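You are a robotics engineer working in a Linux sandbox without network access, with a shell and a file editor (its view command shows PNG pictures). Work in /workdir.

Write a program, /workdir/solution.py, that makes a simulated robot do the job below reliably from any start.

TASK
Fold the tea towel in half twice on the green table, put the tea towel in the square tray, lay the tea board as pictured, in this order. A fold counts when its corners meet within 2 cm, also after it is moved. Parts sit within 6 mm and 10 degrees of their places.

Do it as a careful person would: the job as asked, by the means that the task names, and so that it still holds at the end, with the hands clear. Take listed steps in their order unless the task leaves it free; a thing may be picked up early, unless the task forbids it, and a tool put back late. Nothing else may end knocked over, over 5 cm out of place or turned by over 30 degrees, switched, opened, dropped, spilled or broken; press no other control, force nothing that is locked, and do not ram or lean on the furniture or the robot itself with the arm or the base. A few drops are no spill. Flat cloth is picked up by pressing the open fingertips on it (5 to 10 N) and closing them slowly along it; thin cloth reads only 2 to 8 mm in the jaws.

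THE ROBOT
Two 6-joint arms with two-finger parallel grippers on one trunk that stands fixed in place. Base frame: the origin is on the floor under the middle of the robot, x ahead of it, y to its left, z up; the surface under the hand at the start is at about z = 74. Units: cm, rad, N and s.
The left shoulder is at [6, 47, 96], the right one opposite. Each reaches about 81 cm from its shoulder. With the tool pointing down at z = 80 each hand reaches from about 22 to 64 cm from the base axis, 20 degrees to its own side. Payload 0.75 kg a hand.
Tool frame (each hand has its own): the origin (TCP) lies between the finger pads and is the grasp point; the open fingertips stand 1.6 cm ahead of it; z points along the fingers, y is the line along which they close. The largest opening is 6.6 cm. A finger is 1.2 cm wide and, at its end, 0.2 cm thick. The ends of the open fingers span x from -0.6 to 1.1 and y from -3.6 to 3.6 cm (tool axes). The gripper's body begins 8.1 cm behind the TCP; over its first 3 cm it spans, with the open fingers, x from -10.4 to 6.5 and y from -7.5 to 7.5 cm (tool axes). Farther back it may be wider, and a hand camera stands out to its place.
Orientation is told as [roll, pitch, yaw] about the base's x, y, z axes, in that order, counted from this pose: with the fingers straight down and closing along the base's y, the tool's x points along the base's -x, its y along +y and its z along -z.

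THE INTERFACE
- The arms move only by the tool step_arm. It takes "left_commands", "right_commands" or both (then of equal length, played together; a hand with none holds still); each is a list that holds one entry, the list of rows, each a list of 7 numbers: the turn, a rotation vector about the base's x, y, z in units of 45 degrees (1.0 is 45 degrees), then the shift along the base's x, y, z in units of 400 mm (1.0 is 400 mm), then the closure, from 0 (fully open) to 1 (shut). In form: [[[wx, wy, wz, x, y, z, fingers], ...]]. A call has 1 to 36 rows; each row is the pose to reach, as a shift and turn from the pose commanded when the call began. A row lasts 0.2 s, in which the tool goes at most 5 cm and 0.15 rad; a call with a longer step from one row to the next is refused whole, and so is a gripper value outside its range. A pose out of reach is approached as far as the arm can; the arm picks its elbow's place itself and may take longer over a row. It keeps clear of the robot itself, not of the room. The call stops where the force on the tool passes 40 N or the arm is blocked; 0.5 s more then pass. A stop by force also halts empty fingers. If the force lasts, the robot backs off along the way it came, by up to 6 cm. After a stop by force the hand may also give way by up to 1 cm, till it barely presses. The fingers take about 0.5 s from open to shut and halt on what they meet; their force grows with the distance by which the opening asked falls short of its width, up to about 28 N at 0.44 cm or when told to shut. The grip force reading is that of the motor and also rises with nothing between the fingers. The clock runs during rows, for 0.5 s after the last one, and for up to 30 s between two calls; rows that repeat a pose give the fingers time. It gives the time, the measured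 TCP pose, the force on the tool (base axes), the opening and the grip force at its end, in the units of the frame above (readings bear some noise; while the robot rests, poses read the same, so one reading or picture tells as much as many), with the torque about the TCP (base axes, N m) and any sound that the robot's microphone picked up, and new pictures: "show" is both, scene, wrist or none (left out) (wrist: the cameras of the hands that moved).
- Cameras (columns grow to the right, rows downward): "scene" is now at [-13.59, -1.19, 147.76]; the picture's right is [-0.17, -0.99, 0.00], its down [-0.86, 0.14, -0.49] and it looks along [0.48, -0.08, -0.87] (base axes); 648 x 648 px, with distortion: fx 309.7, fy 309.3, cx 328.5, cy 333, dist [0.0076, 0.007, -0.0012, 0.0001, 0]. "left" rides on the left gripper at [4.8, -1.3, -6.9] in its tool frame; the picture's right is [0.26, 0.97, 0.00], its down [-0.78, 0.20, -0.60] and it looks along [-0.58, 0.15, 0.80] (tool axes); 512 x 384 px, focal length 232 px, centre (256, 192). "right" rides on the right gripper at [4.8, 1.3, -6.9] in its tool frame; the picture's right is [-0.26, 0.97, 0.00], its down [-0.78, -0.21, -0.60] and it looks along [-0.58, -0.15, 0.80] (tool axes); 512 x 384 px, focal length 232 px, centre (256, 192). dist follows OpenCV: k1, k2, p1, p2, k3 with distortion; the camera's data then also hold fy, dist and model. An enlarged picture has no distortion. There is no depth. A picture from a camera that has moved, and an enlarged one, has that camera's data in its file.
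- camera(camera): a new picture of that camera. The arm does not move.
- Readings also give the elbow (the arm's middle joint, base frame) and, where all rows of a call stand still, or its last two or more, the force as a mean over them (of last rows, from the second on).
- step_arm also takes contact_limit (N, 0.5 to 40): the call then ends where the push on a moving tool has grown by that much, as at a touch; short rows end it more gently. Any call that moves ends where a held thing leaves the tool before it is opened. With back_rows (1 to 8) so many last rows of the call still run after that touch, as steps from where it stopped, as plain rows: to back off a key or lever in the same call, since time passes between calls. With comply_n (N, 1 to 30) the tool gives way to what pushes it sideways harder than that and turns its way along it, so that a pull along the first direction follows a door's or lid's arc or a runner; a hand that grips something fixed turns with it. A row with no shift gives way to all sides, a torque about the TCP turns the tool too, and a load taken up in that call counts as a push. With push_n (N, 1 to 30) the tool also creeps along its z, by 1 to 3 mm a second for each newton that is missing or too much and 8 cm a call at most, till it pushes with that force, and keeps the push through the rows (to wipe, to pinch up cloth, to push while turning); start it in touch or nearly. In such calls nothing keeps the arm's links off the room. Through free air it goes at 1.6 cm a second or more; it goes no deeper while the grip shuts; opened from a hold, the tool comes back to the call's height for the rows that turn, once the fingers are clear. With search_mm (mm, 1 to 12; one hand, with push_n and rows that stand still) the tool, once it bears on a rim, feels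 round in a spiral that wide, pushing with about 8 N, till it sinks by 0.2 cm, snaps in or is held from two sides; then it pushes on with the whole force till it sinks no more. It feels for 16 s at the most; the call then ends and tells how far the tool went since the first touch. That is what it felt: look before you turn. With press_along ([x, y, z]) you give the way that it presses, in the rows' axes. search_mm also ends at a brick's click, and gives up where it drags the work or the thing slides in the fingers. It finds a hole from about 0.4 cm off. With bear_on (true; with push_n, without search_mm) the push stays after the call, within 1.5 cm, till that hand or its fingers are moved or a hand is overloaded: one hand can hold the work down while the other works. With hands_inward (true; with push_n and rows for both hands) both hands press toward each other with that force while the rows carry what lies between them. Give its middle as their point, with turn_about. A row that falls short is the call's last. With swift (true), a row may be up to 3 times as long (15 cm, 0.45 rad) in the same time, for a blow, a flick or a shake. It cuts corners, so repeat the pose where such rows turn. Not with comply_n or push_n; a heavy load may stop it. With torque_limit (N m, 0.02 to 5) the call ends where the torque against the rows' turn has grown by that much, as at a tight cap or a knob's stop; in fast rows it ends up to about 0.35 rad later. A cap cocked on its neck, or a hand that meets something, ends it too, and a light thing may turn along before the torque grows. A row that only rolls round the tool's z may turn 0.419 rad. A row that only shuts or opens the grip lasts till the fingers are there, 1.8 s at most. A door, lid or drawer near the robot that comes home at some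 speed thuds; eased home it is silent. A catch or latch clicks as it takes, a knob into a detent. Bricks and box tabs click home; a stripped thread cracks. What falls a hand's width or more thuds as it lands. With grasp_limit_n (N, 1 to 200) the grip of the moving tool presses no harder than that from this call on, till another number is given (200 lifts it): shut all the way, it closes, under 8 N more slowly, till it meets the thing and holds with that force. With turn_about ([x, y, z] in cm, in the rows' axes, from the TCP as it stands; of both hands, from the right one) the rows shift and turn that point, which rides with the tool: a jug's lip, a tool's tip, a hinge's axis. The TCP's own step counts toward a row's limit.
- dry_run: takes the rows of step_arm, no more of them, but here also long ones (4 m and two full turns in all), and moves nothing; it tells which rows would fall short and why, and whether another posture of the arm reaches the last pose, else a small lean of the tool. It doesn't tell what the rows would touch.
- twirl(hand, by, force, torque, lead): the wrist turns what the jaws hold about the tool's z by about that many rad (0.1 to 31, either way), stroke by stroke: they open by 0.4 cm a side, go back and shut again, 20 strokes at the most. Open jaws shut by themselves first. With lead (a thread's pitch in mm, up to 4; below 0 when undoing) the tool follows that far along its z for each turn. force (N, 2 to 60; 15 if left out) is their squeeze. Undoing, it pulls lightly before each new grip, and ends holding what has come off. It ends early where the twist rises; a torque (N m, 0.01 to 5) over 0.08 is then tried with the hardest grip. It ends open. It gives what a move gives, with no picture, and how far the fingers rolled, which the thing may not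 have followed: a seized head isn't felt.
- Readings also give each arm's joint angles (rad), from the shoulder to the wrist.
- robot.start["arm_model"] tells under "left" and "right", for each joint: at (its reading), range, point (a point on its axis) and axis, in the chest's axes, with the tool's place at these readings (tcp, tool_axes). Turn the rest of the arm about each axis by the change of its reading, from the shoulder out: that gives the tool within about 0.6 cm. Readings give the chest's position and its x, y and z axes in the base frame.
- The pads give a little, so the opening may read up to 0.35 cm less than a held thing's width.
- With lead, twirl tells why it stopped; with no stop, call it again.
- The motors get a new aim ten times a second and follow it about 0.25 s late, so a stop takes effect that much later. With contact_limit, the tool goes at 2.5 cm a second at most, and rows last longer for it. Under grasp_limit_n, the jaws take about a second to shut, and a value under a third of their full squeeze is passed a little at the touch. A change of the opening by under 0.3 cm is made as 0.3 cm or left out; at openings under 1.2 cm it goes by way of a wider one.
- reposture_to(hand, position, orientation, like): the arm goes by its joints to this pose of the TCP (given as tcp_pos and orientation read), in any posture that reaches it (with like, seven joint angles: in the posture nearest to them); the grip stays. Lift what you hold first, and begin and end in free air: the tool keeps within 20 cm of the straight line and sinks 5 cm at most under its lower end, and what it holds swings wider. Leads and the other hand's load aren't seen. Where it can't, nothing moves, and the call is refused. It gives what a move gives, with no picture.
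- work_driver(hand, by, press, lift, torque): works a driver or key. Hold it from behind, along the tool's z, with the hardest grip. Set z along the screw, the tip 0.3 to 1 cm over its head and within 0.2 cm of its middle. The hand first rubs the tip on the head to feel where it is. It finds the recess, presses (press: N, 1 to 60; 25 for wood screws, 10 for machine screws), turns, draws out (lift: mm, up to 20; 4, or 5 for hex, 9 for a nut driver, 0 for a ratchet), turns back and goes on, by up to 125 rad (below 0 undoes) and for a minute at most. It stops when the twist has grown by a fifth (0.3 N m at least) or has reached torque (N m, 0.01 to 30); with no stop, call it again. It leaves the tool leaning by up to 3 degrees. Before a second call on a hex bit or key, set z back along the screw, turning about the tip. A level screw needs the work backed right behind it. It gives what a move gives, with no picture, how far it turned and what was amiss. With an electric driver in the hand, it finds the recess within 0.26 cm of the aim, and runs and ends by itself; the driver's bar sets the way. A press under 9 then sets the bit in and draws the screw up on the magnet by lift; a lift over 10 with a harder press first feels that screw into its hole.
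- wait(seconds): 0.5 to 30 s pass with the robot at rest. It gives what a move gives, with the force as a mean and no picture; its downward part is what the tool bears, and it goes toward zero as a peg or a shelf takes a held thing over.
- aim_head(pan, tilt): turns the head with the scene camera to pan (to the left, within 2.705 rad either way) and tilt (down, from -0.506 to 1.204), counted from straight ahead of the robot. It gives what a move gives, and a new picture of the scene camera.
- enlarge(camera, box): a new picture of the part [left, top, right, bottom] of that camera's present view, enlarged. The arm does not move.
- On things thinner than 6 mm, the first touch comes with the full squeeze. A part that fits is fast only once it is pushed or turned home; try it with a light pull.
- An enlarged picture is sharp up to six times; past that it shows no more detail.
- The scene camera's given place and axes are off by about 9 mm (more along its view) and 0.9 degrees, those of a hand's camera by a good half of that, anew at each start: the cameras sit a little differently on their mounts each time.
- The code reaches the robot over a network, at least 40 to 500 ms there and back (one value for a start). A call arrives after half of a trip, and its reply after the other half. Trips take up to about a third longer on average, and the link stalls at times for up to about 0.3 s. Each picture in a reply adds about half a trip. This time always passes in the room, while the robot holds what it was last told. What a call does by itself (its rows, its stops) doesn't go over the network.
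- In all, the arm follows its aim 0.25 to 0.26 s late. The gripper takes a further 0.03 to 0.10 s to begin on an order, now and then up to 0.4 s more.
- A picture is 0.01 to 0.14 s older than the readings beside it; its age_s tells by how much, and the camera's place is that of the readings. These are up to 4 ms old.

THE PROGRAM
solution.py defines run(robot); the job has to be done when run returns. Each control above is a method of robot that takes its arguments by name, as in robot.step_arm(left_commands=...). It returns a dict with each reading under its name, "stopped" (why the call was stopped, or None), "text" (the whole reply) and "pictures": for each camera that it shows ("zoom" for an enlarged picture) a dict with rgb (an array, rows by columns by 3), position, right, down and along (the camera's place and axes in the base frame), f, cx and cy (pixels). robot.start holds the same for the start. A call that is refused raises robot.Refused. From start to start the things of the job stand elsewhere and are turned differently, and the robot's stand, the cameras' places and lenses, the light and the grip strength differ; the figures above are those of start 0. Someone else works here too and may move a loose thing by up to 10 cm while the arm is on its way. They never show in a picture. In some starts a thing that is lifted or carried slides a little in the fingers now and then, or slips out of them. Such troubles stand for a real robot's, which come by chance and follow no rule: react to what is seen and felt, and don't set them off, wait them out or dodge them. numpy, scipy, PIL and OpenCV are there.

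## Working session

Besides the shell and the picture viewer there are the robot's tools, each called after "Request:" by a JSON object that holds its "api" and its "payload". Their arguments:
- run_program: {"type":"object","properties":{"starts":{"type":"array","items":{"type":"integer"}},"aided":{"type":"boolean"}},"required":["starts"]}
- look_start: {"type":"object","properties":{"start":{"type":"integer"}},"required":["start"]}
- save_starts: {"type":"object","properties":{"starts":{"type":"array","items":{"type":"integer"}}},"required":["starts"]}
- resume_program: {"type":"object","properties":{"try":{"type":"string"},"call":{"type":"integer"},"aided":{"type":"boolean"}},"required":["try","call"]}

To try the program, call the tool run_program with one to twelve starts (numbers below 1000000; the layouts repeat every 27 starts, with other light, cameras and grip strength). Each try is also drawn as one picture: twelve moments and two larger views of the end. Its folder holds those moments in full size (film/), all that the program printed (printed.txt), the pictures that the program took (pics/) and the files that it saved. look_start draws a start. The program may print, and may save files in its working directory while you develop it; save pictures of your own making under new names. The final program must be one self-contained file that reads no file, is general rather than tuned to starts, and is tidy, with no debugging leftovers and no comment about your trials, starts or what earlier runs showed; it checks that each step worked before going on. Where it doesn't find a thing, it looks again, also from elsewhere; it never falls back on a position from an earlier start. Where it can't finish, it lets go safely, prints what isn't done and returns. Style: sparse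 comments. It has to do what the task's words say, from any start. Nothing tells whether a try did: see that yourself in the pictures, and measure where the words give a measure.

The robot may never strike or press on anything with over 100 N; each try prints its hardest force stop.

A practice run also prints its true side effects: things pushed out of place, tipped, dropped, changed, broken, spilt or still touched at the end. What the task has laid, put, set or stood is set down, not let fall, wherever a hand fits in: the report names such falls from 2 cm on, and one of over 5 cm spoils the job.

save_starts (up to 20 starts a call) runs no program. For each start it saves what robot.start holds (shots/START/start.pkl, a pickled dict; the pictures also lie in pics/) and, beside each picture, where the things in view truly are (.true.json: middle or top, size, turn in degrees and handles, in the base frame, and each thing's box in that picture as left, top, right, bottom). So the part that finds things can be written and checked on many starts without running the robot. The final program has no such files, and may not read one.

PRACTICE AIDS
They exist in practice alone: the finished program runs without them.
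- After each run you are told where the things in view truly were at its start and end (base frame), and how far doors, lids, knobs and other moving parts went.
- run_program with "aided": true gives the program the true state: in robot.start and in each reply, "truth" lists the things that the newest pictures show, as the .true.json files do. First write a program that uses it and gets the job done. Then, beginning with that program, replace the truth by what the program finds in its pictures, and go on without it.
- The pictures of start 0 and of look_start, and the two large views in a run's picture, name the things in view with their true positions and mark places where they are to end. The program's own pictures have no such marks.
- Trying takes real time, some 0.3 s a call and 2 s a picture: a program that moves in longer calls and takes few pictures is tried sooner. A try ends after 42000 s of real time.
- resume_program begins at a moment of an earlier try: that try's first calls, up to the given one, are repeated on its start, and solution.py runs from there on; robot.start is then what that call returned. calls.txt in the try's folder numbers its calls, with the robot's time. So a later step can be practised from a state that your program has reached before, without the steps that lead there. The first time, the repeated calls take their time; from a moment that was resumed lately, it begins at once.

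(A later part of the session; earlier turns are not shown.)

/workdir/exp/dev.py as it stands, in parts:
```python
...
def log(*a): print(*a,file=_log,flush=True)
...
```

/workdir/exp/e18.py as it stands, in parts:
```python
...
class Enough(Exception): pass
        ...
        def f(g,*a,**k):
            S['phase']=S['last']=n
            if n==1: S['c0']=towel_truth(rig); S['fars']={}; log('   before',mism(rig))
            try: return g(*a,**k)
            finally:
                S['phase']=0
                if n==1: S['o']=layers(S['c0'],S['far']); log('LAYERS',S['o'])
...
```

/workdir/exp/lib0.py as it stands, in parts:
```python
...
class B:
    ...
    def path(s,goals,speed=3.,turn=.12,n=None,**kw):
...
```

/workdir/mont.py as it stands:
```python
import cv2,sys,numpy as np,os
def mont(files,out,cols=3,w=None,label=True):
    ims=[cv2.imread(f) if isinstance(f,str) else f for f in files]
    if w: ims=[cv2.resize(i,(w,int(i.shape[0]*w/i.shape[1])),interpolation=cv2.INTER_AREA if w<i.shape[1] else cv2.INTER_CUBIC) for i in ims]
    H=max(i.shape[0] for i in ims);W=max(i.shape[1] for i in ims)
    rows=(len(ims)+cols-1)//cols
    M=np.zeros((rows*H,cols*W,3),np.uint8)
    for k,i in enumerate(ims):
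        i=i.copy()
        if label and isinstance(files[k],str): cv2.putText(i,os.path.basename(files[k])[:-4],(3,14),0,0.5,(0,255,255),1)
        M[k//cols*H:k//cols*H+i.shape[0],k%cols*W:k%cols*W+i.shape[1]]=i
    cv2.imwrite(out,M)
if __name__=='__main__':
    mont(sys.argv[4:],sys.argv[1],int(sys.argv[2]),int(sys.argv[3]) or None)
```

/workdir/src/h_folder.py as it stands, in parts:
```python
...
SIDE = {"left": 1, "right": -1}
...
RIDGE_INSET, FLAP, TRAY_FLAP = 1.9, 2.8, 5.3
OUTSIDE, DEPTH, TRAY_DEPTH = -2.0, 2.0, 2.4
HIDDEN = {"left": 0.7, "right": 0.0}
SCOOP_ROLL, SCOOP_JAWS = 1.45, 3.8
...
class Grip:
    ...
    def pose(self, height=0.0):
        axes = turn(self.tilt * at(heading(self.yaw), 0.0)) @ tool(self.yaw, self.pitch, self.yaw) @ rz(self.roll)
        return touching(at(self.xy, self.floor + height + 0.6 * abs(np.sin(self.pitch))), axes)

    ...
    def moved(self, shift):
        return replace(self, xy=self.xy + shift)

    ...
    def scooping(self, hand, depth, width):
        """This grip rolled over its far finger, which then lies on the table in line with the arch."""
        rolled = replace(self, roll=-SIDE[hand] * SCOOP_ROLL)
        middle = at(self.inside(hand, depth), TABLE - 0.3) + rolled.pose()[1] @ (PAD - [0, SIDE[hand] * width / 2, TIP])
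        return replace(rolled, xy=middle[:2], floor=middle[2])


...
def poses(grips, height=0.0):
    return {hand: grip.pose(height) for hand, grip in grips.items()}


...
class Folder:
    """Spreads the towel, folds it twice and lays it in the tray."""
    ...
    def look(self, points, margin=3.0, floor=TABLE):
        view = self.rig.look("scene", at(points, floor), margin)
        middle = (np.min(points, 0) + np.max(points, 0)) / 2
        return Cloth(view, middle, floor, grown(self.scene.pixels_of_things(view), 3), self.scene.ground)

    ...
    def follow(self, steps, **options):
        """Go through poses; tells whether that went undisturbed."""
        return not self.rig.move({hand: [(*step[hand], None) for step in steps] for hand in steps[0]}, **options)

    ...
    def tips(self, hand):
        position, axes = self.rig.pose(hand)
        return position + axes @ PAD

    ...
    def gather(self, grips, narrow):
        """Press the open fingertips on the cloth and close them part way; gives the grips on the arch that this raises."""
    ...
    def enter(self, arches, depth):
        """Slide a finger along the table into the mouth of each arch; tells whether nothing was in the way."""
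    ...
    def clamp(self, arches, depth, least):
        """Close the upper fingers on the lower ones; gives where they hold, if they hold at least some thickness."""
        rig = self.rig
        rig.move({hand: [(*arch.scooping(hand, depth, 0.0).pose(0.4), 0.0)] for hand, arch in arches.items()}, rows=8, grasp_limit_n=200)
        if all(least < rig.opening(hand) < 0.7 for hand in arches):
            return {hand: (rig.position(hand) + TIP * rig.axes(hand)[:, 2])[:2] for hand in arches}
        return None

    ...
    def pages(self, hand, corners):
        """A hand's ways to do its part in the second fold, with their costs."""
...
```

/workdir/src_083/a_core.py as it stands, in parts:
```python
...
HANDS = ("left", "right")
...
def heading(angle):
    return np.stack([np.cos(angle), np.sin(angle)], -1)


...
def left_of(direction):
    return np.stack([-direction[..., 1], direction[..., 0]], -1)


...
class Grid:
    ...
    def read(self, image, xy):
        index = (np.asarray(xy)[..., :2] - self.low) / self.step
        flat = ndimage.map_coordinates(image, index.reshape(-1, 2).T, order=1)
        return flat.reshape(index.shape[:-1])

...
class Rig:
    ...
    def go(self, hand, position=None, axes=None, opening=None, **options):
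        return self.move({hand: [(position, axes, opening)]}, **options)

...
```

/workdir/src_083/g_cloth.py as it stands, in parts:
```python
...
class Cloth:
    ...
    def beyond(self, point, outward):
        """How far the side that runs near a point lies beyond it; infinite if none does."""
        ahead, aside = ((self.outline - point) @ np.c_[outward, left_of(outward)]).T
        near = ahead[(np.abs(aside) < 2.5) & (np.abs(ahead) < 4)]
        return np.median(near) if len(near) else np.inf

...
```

View /workdir/pics/a.png

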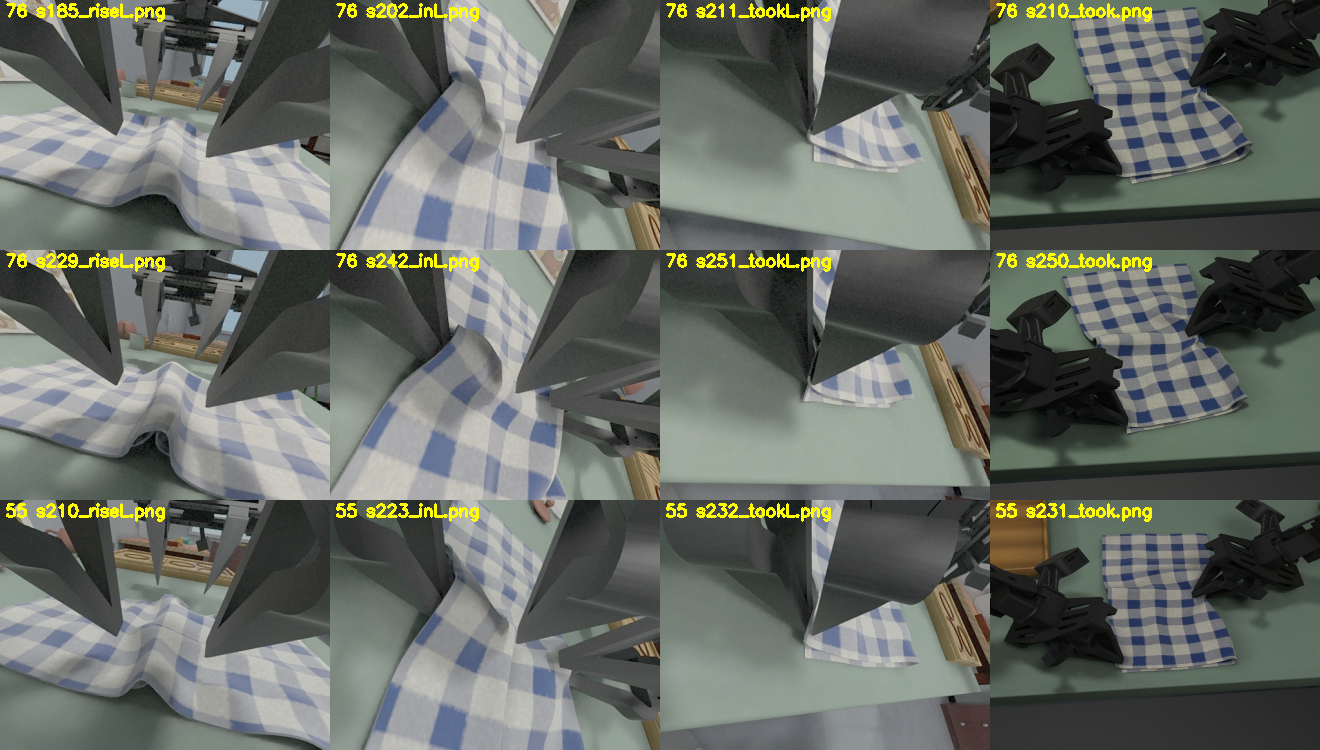

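```bash
cd /workdir; cat > d22.py <<'E'
import re,glob,numpy as np
np.set_printoptions(precision=1,suppress=True,linewidth=200)
def P(l): return {n:np.array([float(x),float(y),float(z)]) for n,x,y,z in re.findall(r'([ATUB])\(([-\d.]+),([-\d.]+),z([-\d.]+)\)',l)}
for d in sorted(glob.glob('runs/079_start*')+glob.glob('runs/080_start*')+glob.glob('runs/083_start*')):
    L=open(d+'/log.txt').read().split('\n'); cur=None
    for i,l in enumerate(L):
        if '@ stage' in l:
            if cur and len(cur['took'])>=2:
                b=cur['b']; t=[P(x) for x in cur['took']]; f=P(l); tips=re.findall(r'\[ *([-\d.]+) +([-\d.]+) +([-\d.]+) *\]',cur['took'][1]); tip=np.array(tips[0],float)
                j=[x.split('jaws')[1].split()[:2] for x in cur['took']]
                s=f"{d[5:]:13s} T-A {(b['T']-b['A'])[1]:4.1f} jR {j[0][1]:4s} swing rise {(cur['rise']['T']-b['T'])[:2]} rc {(t[0]['T']-b['T'])[:2]} lc {(t[1]['T']-b['T'])[:2]} tip-A(rc) {(tip-t[0]['A'])[:2]} jL {j[1][0]}"
                if cur.get('aim'): s+=f" final {((f['T']+f['A']-f['U']-f['B'])/2)[:2]}"
                print(s)
            cur=dict(b=P(l),took=[]) if 'stage 1' in l else None
        elif cur and '@ took' in l: cur['took'].append(l)
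        elif cur and '@ rise' in l and 'rise' not in cur: cur['rise']=P(l)
        elif cur and '@ land' in l: cur['aim']=1
E
python3 d22.py
```

```text
080_start100  T-A  0.5 jR 0.24 swing rise [ 0.7 -0.1] rc [ 0.8 -0.2] lc [ 0.5 -0.9] tip-A(rc) [ 2.5 -1.2] jL 0.21 final [-0.  -1.4]
080_start101  T-A  2.3 jR 0.27 swing rise [1.3 0.1] rc [ 1.4 -0.1] lc [ 0.8 -1. ] tip-A(rc) [-0.1  0.2] jL 0.21 final [-0.  -1.8]
080_start106  T-A  0.6 jR 0.65 swing rise [ 1.  -0.1] rc [1. 0.] lc [ 0.2 -1.1] tip-A(rc) [ 1.3 -1.6] jL 0.25 final [ 0.2 -1.1]
080_start107  T-A  0.7 jR 0.23 swing rise [0.9 0.2] rc [1.2 0.1] lc [ 0.5 -0.9] tip-A(rc) [ 1.3 -1.6] jL 0.23 final [ 0.3 -0.6]
080_start81   T-A  0.7 jR 0.41 swing rise [ 1.  -0.3] rc [ 1.5 -0.6] lc [ 1.  -1.4] tip-A(rc) [ 1.1 -1.2] jL 0.41 final [ 0.4 -0.8]
080_start82   T-A  0.3 jR 0.25 swing rise [1.2 0.1] rc [1.2 0.2] lc [ 0.3 -1.2] tip-A(rc) [ 1.3 -2.4] jL 0.25 final [-0.2  0.1]
080_start84   T-A  0.7 jR 0.28 swing rise [0.8 0.1] rc [ 1.1 -0.6] lc [ 0.4 -1.4] tip-A(rc) [ 2.  -1.2] jL 0.25 final [-0.2 -0.7]
080_start86   T-A  1.0 jR 0.25 swing rise [ 0.4 -0.3] rc [ 0.7 -0.7] lc [ 0.3 -1.3] tip-A(rc) [ 1.5 -0.9] jL 0.25 final [ 0.8 -1.2]
080_start99   T-A  0.0 jR 0.21 swing rise [1. 0.] rc [1.1 0.2] lc [ 0.5 -1. ] tip-A(rc) [ 1.5 -2.5] jL 0.25 final [ 0.6 -1. ]
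083_start54   T-A -0.1 jR 0.68 swing rise [0.9 0. ] rc [ 1.2 -0.2] lc [ 0.9 -0.9] tip-A(rc) [ 1.3 -2.1] jL 0.29 final [-0.5  0.2]
083_start54   T-A  0.5 jR 0.24 swing rise [ 0.7 -0.1] rc [ 0.8 -0.4] lc [ 0.3 -1.4] tip-A(rc) [ 1.6 -1.7] jL 0.24 final [-0.8  0.3]
083_start55   T-A  1.2 jR 0.26 swing rise [ 0.8 -0.7] rc [ 0.9 -0.7] lc [ 0.6 -1.1] tip-A(rc) [1.9 0. ] jL 0.17
083_start55   T-A  1.4 jR 0.27 swing rise [ 0.4 -1. ] rc [ 0.4 -2.4] lc [ 0.4 -2.4] tip-A(rc) [2.2 1.9] jL 0.0
083_start55   T-A  1.4 jR 0.41 swing rise [ 0.9 -0.5] rc [ 1.1 -0.9] lc [ 1.2 -1.2] tip-A(rc) [1.7 0.1] jL 0.14
083_start59   T-A  1.2 jR 0.31 swing rise [ 0.5 -0.6] rc [ 0.5 -1.5] lc [ 0.2 -1.6] tip-A(rc) [1.6 0. ] jL 0.19 final [-0.3 -1.6]
083_start61   T-A  0.3 jR 0.22 swing rise [1.  0.1] rc [ 1.3 -0.1] lc [ 0.7 -0.9] tip-A(rc) [ 1.  -1.8] jL 0.22 final [-1.2  0.9]
083_start71   T-A  0.9 jR 0.29 swing rise [1.2 0.3] rc [1.3 0. ] lc [ 0.6 -1.2] tip-A(rc) [ 1.  -1.3] jL 0.13
083_start71   T-A  0.3 jR 0.27 swing rise [ 0.7 -0.2] rc [ 0.7 -0.2] lc [ 0.1 -1.1] tip-A(rc) [ 1.3 -1.8] jL 0.18
083_start71   T-A -0.1 jR 0.21 swing rise [0.8 0.1] rc [ 0.8 -0.2] lc [-0.5 -1.6] tip-A(rc) [ 1.1 -1.9] jL 0.23 final [-0.4 -0.8]
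083_start72   T-A -1.9 jR 0.22 swing rise [ 0.3 -0.2] rc [ 0.2 -0.6] lc [-0.5 -1.5] tip-A(rc) [ 2.2 -1.7] jL 0.16
083_start72   T-A -2.1 jR 0.19 swing rise [0.7 0.2] rc [0.9 0. ] lc [ 0.2 -0.8] tip-A(rc) [ 1.8 -1.9] jL 0.16
083_start72   T-A -2.3 jR 0.22 swing rise [1.1 0.4] rc [1.1 0.4] lc [ 0.6 -0.4] tip-A(rc) [ 1.1 -2.1] jL 0.19 final [-1.1 -5.1]
083_start73   T-A  0.1 jR 0.28 swing rise [0.7 0. ] rc [ 0.7 -0.4] lc [ 0.2 -0.8] tip-A(rc) [ 1.7 -1.2] jL 0.23 final [-0.5  0.7]
083_start74   T-A  0.8 jR 0.24 swing rise [0.6 0.1] rc [0.7 0.1] lc [-0.3 -0.7] tip-A(rc) [ 2.  -1.5] jL 0.2 final [-4.1 -6.5]
083_start74   T-A  1.3 jR 0.32 swing rise [ 1.1 -0.3] rc [ 1.2 -0.4] lc [ 0.6 -1.2] tip-A(rc) [ 1.  -0.9] jL 0.43 final [-0.4  1.2]
083_start76   T-A  1.6 jR 0.47 swing rise [ 0.5 -0.5] rc [ 0.4 -1.2] lc [ 0.3 -1.5] tip-A(rc) [1.9 0.3] jL 0.17
083_start76   T-A  1.1 jR 0.32 swing rise [ 0.7 -0.1] rc [ 0.7 -1.2] lc [ 0.6 -1.6] tip-A(rc) [ 1.9 -0.2] jL 0.17
083_start76   T-A  0.6 jR 0.35 swing rise [0.8 0. ] rc [ 1.1 -0.7] lc [ 0.9 -1.4] tip-A(rc) [ 1.5 -0.7] jL 0.17
```

```bash
cd /workdir; grep -E '@ (rise|in|took|land)' runs/083_start74/log.txt | head -6 | cut -c1-200; grep -E '@ (rise|in|took|land)' runs/083_start71/log.txt | head -14 | cut -c1-200;  grep -E '@ (rise|in|took|land)' runs/080_start86/log.txt | head -14 | cut -c1-200
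```

```text
   @ rise jaws 4.79 4.77 tips [44.8 -0.5  3.6] [ 45.5 -10.2   3.7] A(31.0,0.8,z0.1) T(31.4,1.5,z0.1) U(58.8,1.8,z0.2) B(58.5,1.8,z0.1)
   @ in jaws 3.89 3.86 tips [44.5 -2.2  1.7] [45.5 -9.1  1.7] A(30.9,0.8,z0.1) T(31.4,1.5,z0.1) U(58.7,1.9,z0.3) B(58.4,1.9,z0.1)
   @ took jaws 3.89 0.24 tips [44.5 -2.2  1.9] [44.6 -9.2  0.5] A(31.0,0.8,z0.1) T(31.5,1.5,z0.1) U(58.7,1.8,z0.3) B(58.4,1.8,z0.1)
   @ took jaws 0.2 0.24 tips [33.  -0.7  0.7] [44.6 -9.3  0.5] A(30.1,0.2,z0.2) T(30.5,0.7,z0.9) U(57.7,2.4,z0.1) B(57.0,2.6,z0.1)
   @ took jaws 0.2 0.22 tips [32.9 -0.6  0.5] [33.6 -9.5  0.8] A(30.1,0.3,z0.2) T(30.4,0.8,z0.8) U(57.8,2.4,z0.1) B(57.1,2.6,z0.1)
   @ land jaws 0.18 0.21 tips [54.8  0.3  1.9] [54.7 -9.   1.7] A(48.8,-10.2,z0.9) T(56.8,0.8,z3.8) U(57.9,2.4,z0.1) B(57.2,2.7,z0.1)
   @ rise jaws 4.75 4.77 tips [41.6  0.1  3.8] [42.2 -9.3  3.7] A(28.6,1.3,z0.1) T(28.3,2.1,z0.6) U(55.0,2.8,z0.1) B(55.6,2.2,z0.1)
   @ in jaws 3.87 3.87 tips [41.2 -1.2  1.5] [42.  -7.8  1.7] A(28.6,1.3,z0.1) T(28.3,2.1,z0.5) U(54.9,2.9,z0.1) B(55.6,2.3,z0.1)
   @ took jaws 3.85 0.29 tips [41.2 -1.3  1.5] [42.  -9.4  0.5] A(28.6,1.1,z0.1) T(28.4,1.8,z0.5) U(54.9,2.9,z0.1) B(55.5,2.4,z0.1)
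   @ took jaws 0.13 0.32 tips [29.6 -0.2  0.6] [42.  -9.5  0.4] A(28.0,0.6,z0.1) T(27.7,0.6,z0.6) U(54.9,2.9,z0.1) B(55.6,2.3,z0.1)
   @ rise jaws 4.8 4.75 tips [41.5 -0.2  3.5] [ 42.3 -10.    3.9] A(28.8,0.5,z0.1) T(28.3,0.8,z0.5) U(54.4,3.0,z0.1) B(55.1,2.5,z0.1)
   @ in jaws 3.7 3.84 tips [41.  -1.8  1.5] [42.1 -8.7  1.6] A(28.8,0.5,z0.1) T(28.3,0.8,z0.4) U(54.4,3.0,z0.2) B(55.2,2.6,z0.1)
   @ took jaws 3.7 0.27 tips [41.  -1.8  1.5] [42.  -9.8  0.7] A(28.8,0.5,z0.1) T(28.3,0.8,z0.4) U(54.4,3.0,z0.2) B(55.2,2.6,z0.1)
   @ took jaws 0.18 0.29 tips [30.1 -1.3  0.6] [42.  -9.9  0.6] A(28.1,0.1,z0.1) T(27.7,-0.1,z0.2) U(54.5,3.0,z0.1) B(55.3,2.5,z0.1)
   @ rise jaws 4.77 4.79 tips [41.4 -0.2  3. ] [ 42.5 -10.5   3.4] A(29.2,0.5,z0.1) T(28.5,0.4,z0.3) U(53.9,2.9,z0.2) B(54.7,2.5,z0.1)
   @ in jaws 3.87 3.89 tips [41.2 -2.   1.6] [42.2 -8.8  1.6] A(29.1,0.4,z0.1) T(28.5,0.4,z0.2) U(54.1,2.9,z0.2) B(54.9,2.6,z0.1)
   @ took jaws 3.87 0.21 tips [41.2 -2.1  1.7] [ 42.7 -10.3   0.6] A(29.1,0.2,z0.1) T(28.5,0.1,z0.3) U(54.0,3.0,z0.2) B(54.9,2.7,z0.1)
   @ took jaws 0.23 0.21 tips [30.2 -1.7  0.8] [ 42.6 -10.3   0.5] A(28.0,-0.7,z0.4) T(27.2,-1.3,z0.5) U(54.4,3.0,z0.2) B(55.3,2.7,z0.1)
   @ took jaws 0.23 0.23 tips [30.2 -1.5  0.8] [ 31.1 -11.    0.8] A(27.9,-0.6,z0.4) T(27.1,-1.2,z0.4) U(54.4,3.0,z0.2) B(55.3,2.7,z0.1)
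   @ land jaws 0.24 0.23 tips [51.7  1.6  1.7] [52.9 -8.1  1.9] A(52.6,0.6,z3.2) T(54.6,0.4,z3.2) U(55.4,2.9,z0.2) B(55.8,2.8,z0.1)
   @ rise jaws 4.97 4.72 tips [40.1 -5.2  3.5] [ 40.4 -15.2   4. ] A(26.3,-3.9,z0.1) T(26.8,-3.1,z0.2) U(54.6,-3.2,z0.2) B(54.2,-3.1,z0.1)
   @ in jaws 3.74 3.82 tips [39.7 -6.8  1.5] [ 39.8 -13.5   1.6] A(26.4,-3.8,z0.1) T(27.0,-3.1,z0.2) U(54.4,-3.1,z0.2) B(54.1,-3.1,z0.1)
   @ took jaws 3.74 0.25 tips [39.7 -6.9  1.6] [ 40.1 -15.2   0.4] A(26.5,-4.2,z0.1) T(27.1,-3.5,z0.2) U(54.4,-3.1,z0.2) B(54.1,-3.1,z0.1)
   @ took jaws 0.25 0.25 tips [28.  -5.1  0.7] [ 40.1 -15.2   0.4] A(26.2,-4.6,z0.1) T(26.7,-4.1,z1.1) U(54.6,-3.2,z0.2) B(54.3,-3.2,z0.1)
   @ took jaws 0.25 0.25 tips [28.  -5.1  0.7] [ 28.7 -14.8   0.7] A(26.2,-4.5,z0.1) T(26.7,-4.0,z1.0) U(54.6,-3.2,z0.2) B(54.3,-3.2,z0.1)
   @ land jaws 0.18 0.22 tips [52.7 -5.8  3.6] [ 52.1 -15.5   1.8] A(54.5,-6.8,z4.6) T(54.2,-5.4,z4.8) U(54.6,-3.1,z0.2) B(54.2,-3.1,z0.1)
```

```bash
cd /workdir; cat > var.txt <<'E'
STEPS=1
HIDDEN['left']=0.0
def take_end(self, pages):
    arches = self.gather({hand: page.gather for hand, page in pages.items()}, 4.9)
    if not (arches and self.follow([poses(arches, 3.5)], rows=3)):
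        return None
    entries = {hand: replace(page.entry, xy=arches[hand].xy) for hand, page in pages.items()}
    if not (self.enter(entries, DEPTH) and self.clamp({"left": entries["left"]}, DEPTH, 0.18)):
        return None
    starts = {}
    for hand in HANDS[::-1]:
        end = pages[hand].end; inward = heading(end.yaw); ahead = SIDE[hand] * left_of(inward)
        cloth = self.look([end.xy + 14 * ahead - 7 * inward, end.xy + 14 * inward - 4 * ahead])
        off = cloth.beyond(end.xy + 2.5 * ahead - RIDGE_INSET * inward, -inward)
        hem = cloth.beyond(end.xy - FLAP * ahead + 2.5 * inward, -ahead)
        log('   border', hand, off, 'hem', hem)
        end = end.moved((0.6 * (hand == "left") - (off if abs(off) < 3 else 0)) * inward - (hem + 0.6 if abs(hem) < 3 else 0) * ahead)
        entry, goal = (grip.scooping(hand, DEPTH, SCOOP_JAWS).pose(0.3) for grip in (entries[hand], end))
        self.rig.go(hand, *entry, SCOOP_JAWS, rows=4)
        self.rig.go(hand, *goal, speed=0.8, spin=0.06)
        held = self.clamp({hand: end}, DEPTH, 0.205)
        if not held:
            return None
        starts.update(held)
    return starts
Folder.take_end=take_end
E
```

```text
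(no output)
```

Request:
{"api": "resume_program", "payload": {"try": "083_start76", "call": 167, "aided": true}}

```text
start 76: the program ran to its end; ended at 351 s after 61 calls; force stops 0; side effects: none; picture: runs/086_start76/film.png
truly, at the start (base frame, cm): tea towel middle [57.1, -16.1, 75.8], its own corners [[47.4, -6.0, 75.2], [54.4, -19.2, 74.1], [65.5, -24.9, 74.1], [65.2, -6.9, 74.1]], 37% lying open; green table top [58.8, 10.0, 74.0], turned 90.0 degrees; basket top [66.1, 16.2, 74.5], turned 171.0 degrees; bamboo tea board middle [43.8, -48.5, 75.1], turned -90.0 degrees; cup stand middle [29.0, 27.2, 74.6], turned -100.0 degrees; celadon cup middle [40.1, 27.6, 76.0], turned -81.0 degrees; cup stand middle [46.4, 18.6, 74.6], turned 20.0 degrees; celadon cup middle [32.0, -5.8, 76.0], turned 93.0 degrees; cup stand middle [37.6, 14.2, 74.6], turned 165.0 degrees; celadon cup middle [44.9, -1.1, 76.0], turned -65.0 degrees; small clay pot middle [67.1, -51.0, 76.8], turned -71.0 degrees; steel infuser middle [55.4, -34.5, 75.8], turned 82.0 degrees; clay lid middle [64.9, -37.9, 75.5], turned -69.0 degrees; thumb nut middle [30.8, 33.0, 74.5], turned -90.0 degrees
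truly, at the end (base frame, cm): tea towel middle [48.7, -8.0, 74.7], its own corners [[55.3, -2.2, 74.6], [54.6, -1.0, 74.1], [55.3, -0.7, 74.2], [54.9, -0.6, 74.4]], 25% lying open; green table top [58.8, 10.0, 74.0], turned 90.0 degrees; basket top [66.2, 16.3, 74.5], turned 170.0 degrees; bamboo tea board middle [43.8, -48.5, 75.1], turned -90.0 degrees; cup stand middle [29.0, 27.2, 74.6], turned -100.0 degrees; celadon cup middle [40.1, 27.6, 76.0], turned -81.0 degrees; cup stand middle [46.4, 18.6, 74.6], turned 20.0 degrees; celadon cup middle [28.8, 19.1, 76.0], turned 107.0 degrees; cup stand middle [37.6, 14.2, 74.6], turned 165.0 degrees; celadon cup middle [51.8, 24.9, 76.0], turned -45.0 degrees; small clay pot middle [67.1, -51.0, 76.8], turned -71.0 degrees; steel infuser middle [55.4, -34.5, 75.8], turned 82.0 degrees; clay lid middle [64.9, -37.9, 75.5], turned -69.0 degrees; cell clamp middle [32.8, 44.2, 74.4], turned -90.0 degrees; cell clamp middle [32.8, 49.0, 74.4], turned -90.0 degrees; thumb nut middle [30.8, 38.0, 74.5], turned -90.0 degrees
 stage 1 1.7 T-A [0.5 1.6] U-B [0.6 0.2]
fold2 stage 2 1.7 A(0.3,-1.1,z0.6) T(-0.1,0.5,z0.4) U(0.3,0.4,z0.2) B(-0.4,0.1,z0.1) top 3.0
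```

```bash
cd /workdir; grep -v SNAP runs/086_start76/log.txt | cut -c1-230 | head -50
```

```text
wall 09:09:27
STATE st173 call 173 t 279.1
   area 0.51
   @ stage 1 A(26.7,-3.0,z0.1) T(27.2,-1.4,z0.2) U(56.0,-0.5,z0.2) B(55.4,-0.7,z0.1) [ 0.3 14.1 -0.1 15.3] 0.7 1.0 ev 0.51 corners [[26.4, -1.0], [28.0, -15.4], [56.3, -14.2], [56.0, 0.0]]
>>>  stage 1 1.7 T-A [0.5 1.6] U-B [0.6 0.2]
   turning 1.5 [[26.5, -1.5], [27.9, -15.0], [56.3, -14.5], [55.9, -0.3]] [('l', 0.73, 0.75, 0.75, np.float64(-1.53), np.float64(-1.57), [0.0, 0.0, 0.0, 0.0]), ('r', 0.73, 0.75, 0.75, np.float64(1.59), np.float64(1.63), [0.0, 0.0,
   turning 1.2 [[27.4, -0.0], [27.4, -14.3], [55.9, -14.3], [55.9, -0.0]] [('l', 0.73, 0.75, 0.75, np.float64(-1.57), np.float64(-1.61), [0.0, 0.0, 0.0, 0.0]), ('r', 0.73, 0.75, 0.75, np.float64(1.57), np.float64(1.61), [0.0, 0.0,
      press [-0.11  0.06  0.48] [-0.42 -0.22  0.53]
      press [-0.12 -0.19  0.54]
   @ rise jaws 4.8 4.81 tips [41.  -3.   3.1] [ 41.9 -12.7   3.9] A(27.7,-3.6,z0.1) T(28.3,-1.9,z0.2) U(55.3,-0.4,z0.2) B(54.7,-0.7,z0.1)
      press [-0.17  0.3   0.54] [-0.59 -0.31  0.62]
      press [-0.09  0.34  0.51] [-0.32 -0.42  0.59]
   @ in jaws 3.9 3.91 tips [40.8 -4.5  1.5] [ 41.7 -11.2   1.6] A(27.7,-3.6,z0.1) T(28.2,-1.9,z0.2) U(55.2,-0.4,z0.2) B(54.7,-0.7,z0.1)
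   jaws [0.25]
   @ took jaws 0.25 3.91 tips [41.1 -3.   0.4] [ 41.6 -11.1   1.6] A(27.7,-3.3,z0.1) T(28.2,-1.6,z0.2) U(55.8,-0.6,z0.2) B(55.2,-0.9,z0.1)
   border right 0.7062628247226961 hem -0.6652741924531538
   jaws [0.41]
   @ took jaws 0.26 0.41 tips [41.  -2.9  0.3] [ 30.4 -13.4   0.5] A(27.7,-2.5,z0.1) T(28.2,-0.9,z0.2) U(55.8,-0.6,z0.2) B(55.2,-0.9,z0.1)
   border left 0.6370170922868029 hem -1.109919589032855
   jaws [0.23]
   @ took jaws 0.23 0.44 tips [29.6 -3.5  0.7] [ 30.4 -13.5   0.5] A(27.7,-2.7,z0.7) T(28.4,-1.8,z2.3) U(55.9,-0.6,z0.2) B(55.3,-0.9,z0.1)
#173-214 t=327.6 rt=367 take_end {'left': Page(gather=Grip(xy=array([41.29, -2.78]), yaw=np.f -> {'right': array([ 30.42, -13.39]), 'left': array([29.65, -3.
   @ aim left [[27.09, -1.43], [28.53, -15.02], [56.33, -14.45], [55.97, -0.31]] start [29.65 -3.51] grip [29.37 -3.24] end [52.96 -2.4  75.6 ]
   @ aim right [[27.09, -1.43], [28.53, -15.02], [56.33, -14.45], [55.97, -0.31]] start [ 30.42 -13.39] grip [ 30.69 -13.08] end [ 53.48 -13.29  75.6 ]
   @ land jaws 0.23 0.38 tips [52.8 -2.8  1.6] [ 53.4 -13.1   1.7] A(55.3,-3.0,z3.0) T(54.0,-1.3,z3.7) U(55.8,-0.5,z0.2) B(55.2,-0.8,z0.1)
#173-222 t=346.6 rt=495 fold_again  4 -> None
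STATE st228 call 228 t 350.8
   area 0.24
   @ stage 2 A(55.9,-2.0,z0.6) T(55.5,-0.4,z0.4) U(55.9,-0.5,z0.2) B(55.2,-0.8,z0.1) [ 0.7 -1.5  0.4 -0.4] 0.5 0.7 ev 0.24 corners [[42.3, -0.6], [44.1, -15.4], [56.8, -14.9], [56.2, -0.2]]
>>> fold2 stage 2 1.7 A(0.3,-1.1,z0.6) T(-0.1,0.5,z0.4) U(0.3,0.4,z0.2) B(-0.4,0.1,z0.1) top 3.0
wall 09:17:55
```

```bash
cd /workdir; python3 - <<'E'
import glob,cv2,os,numpy as np
from mont import mont
fs=sorted(glob.glob('runs/086_start76/s[0-9]*.png'),key=lambda f:int(os.path.basename(f)[1:].split('_')[0].split('.')[0]))
ims=[]
for f in fs:
    if 'rise' in f or 'inR' in f: continue
    im=cv2.imread(f)
    if f.endswith('L.png'): im=np.uint8(255*(im[::-1,::-1]/255)**.5)
    im=cv2.resize(im,(300,300),interpolation=cv2.INTER_AREA); cv2.putText(im,os.path.basename(f),(5,16),0,.55,(0,255,255),2); ims.append(im)
mont(ims,'pics/a.png',5)
E
```

```text
(no output)
```

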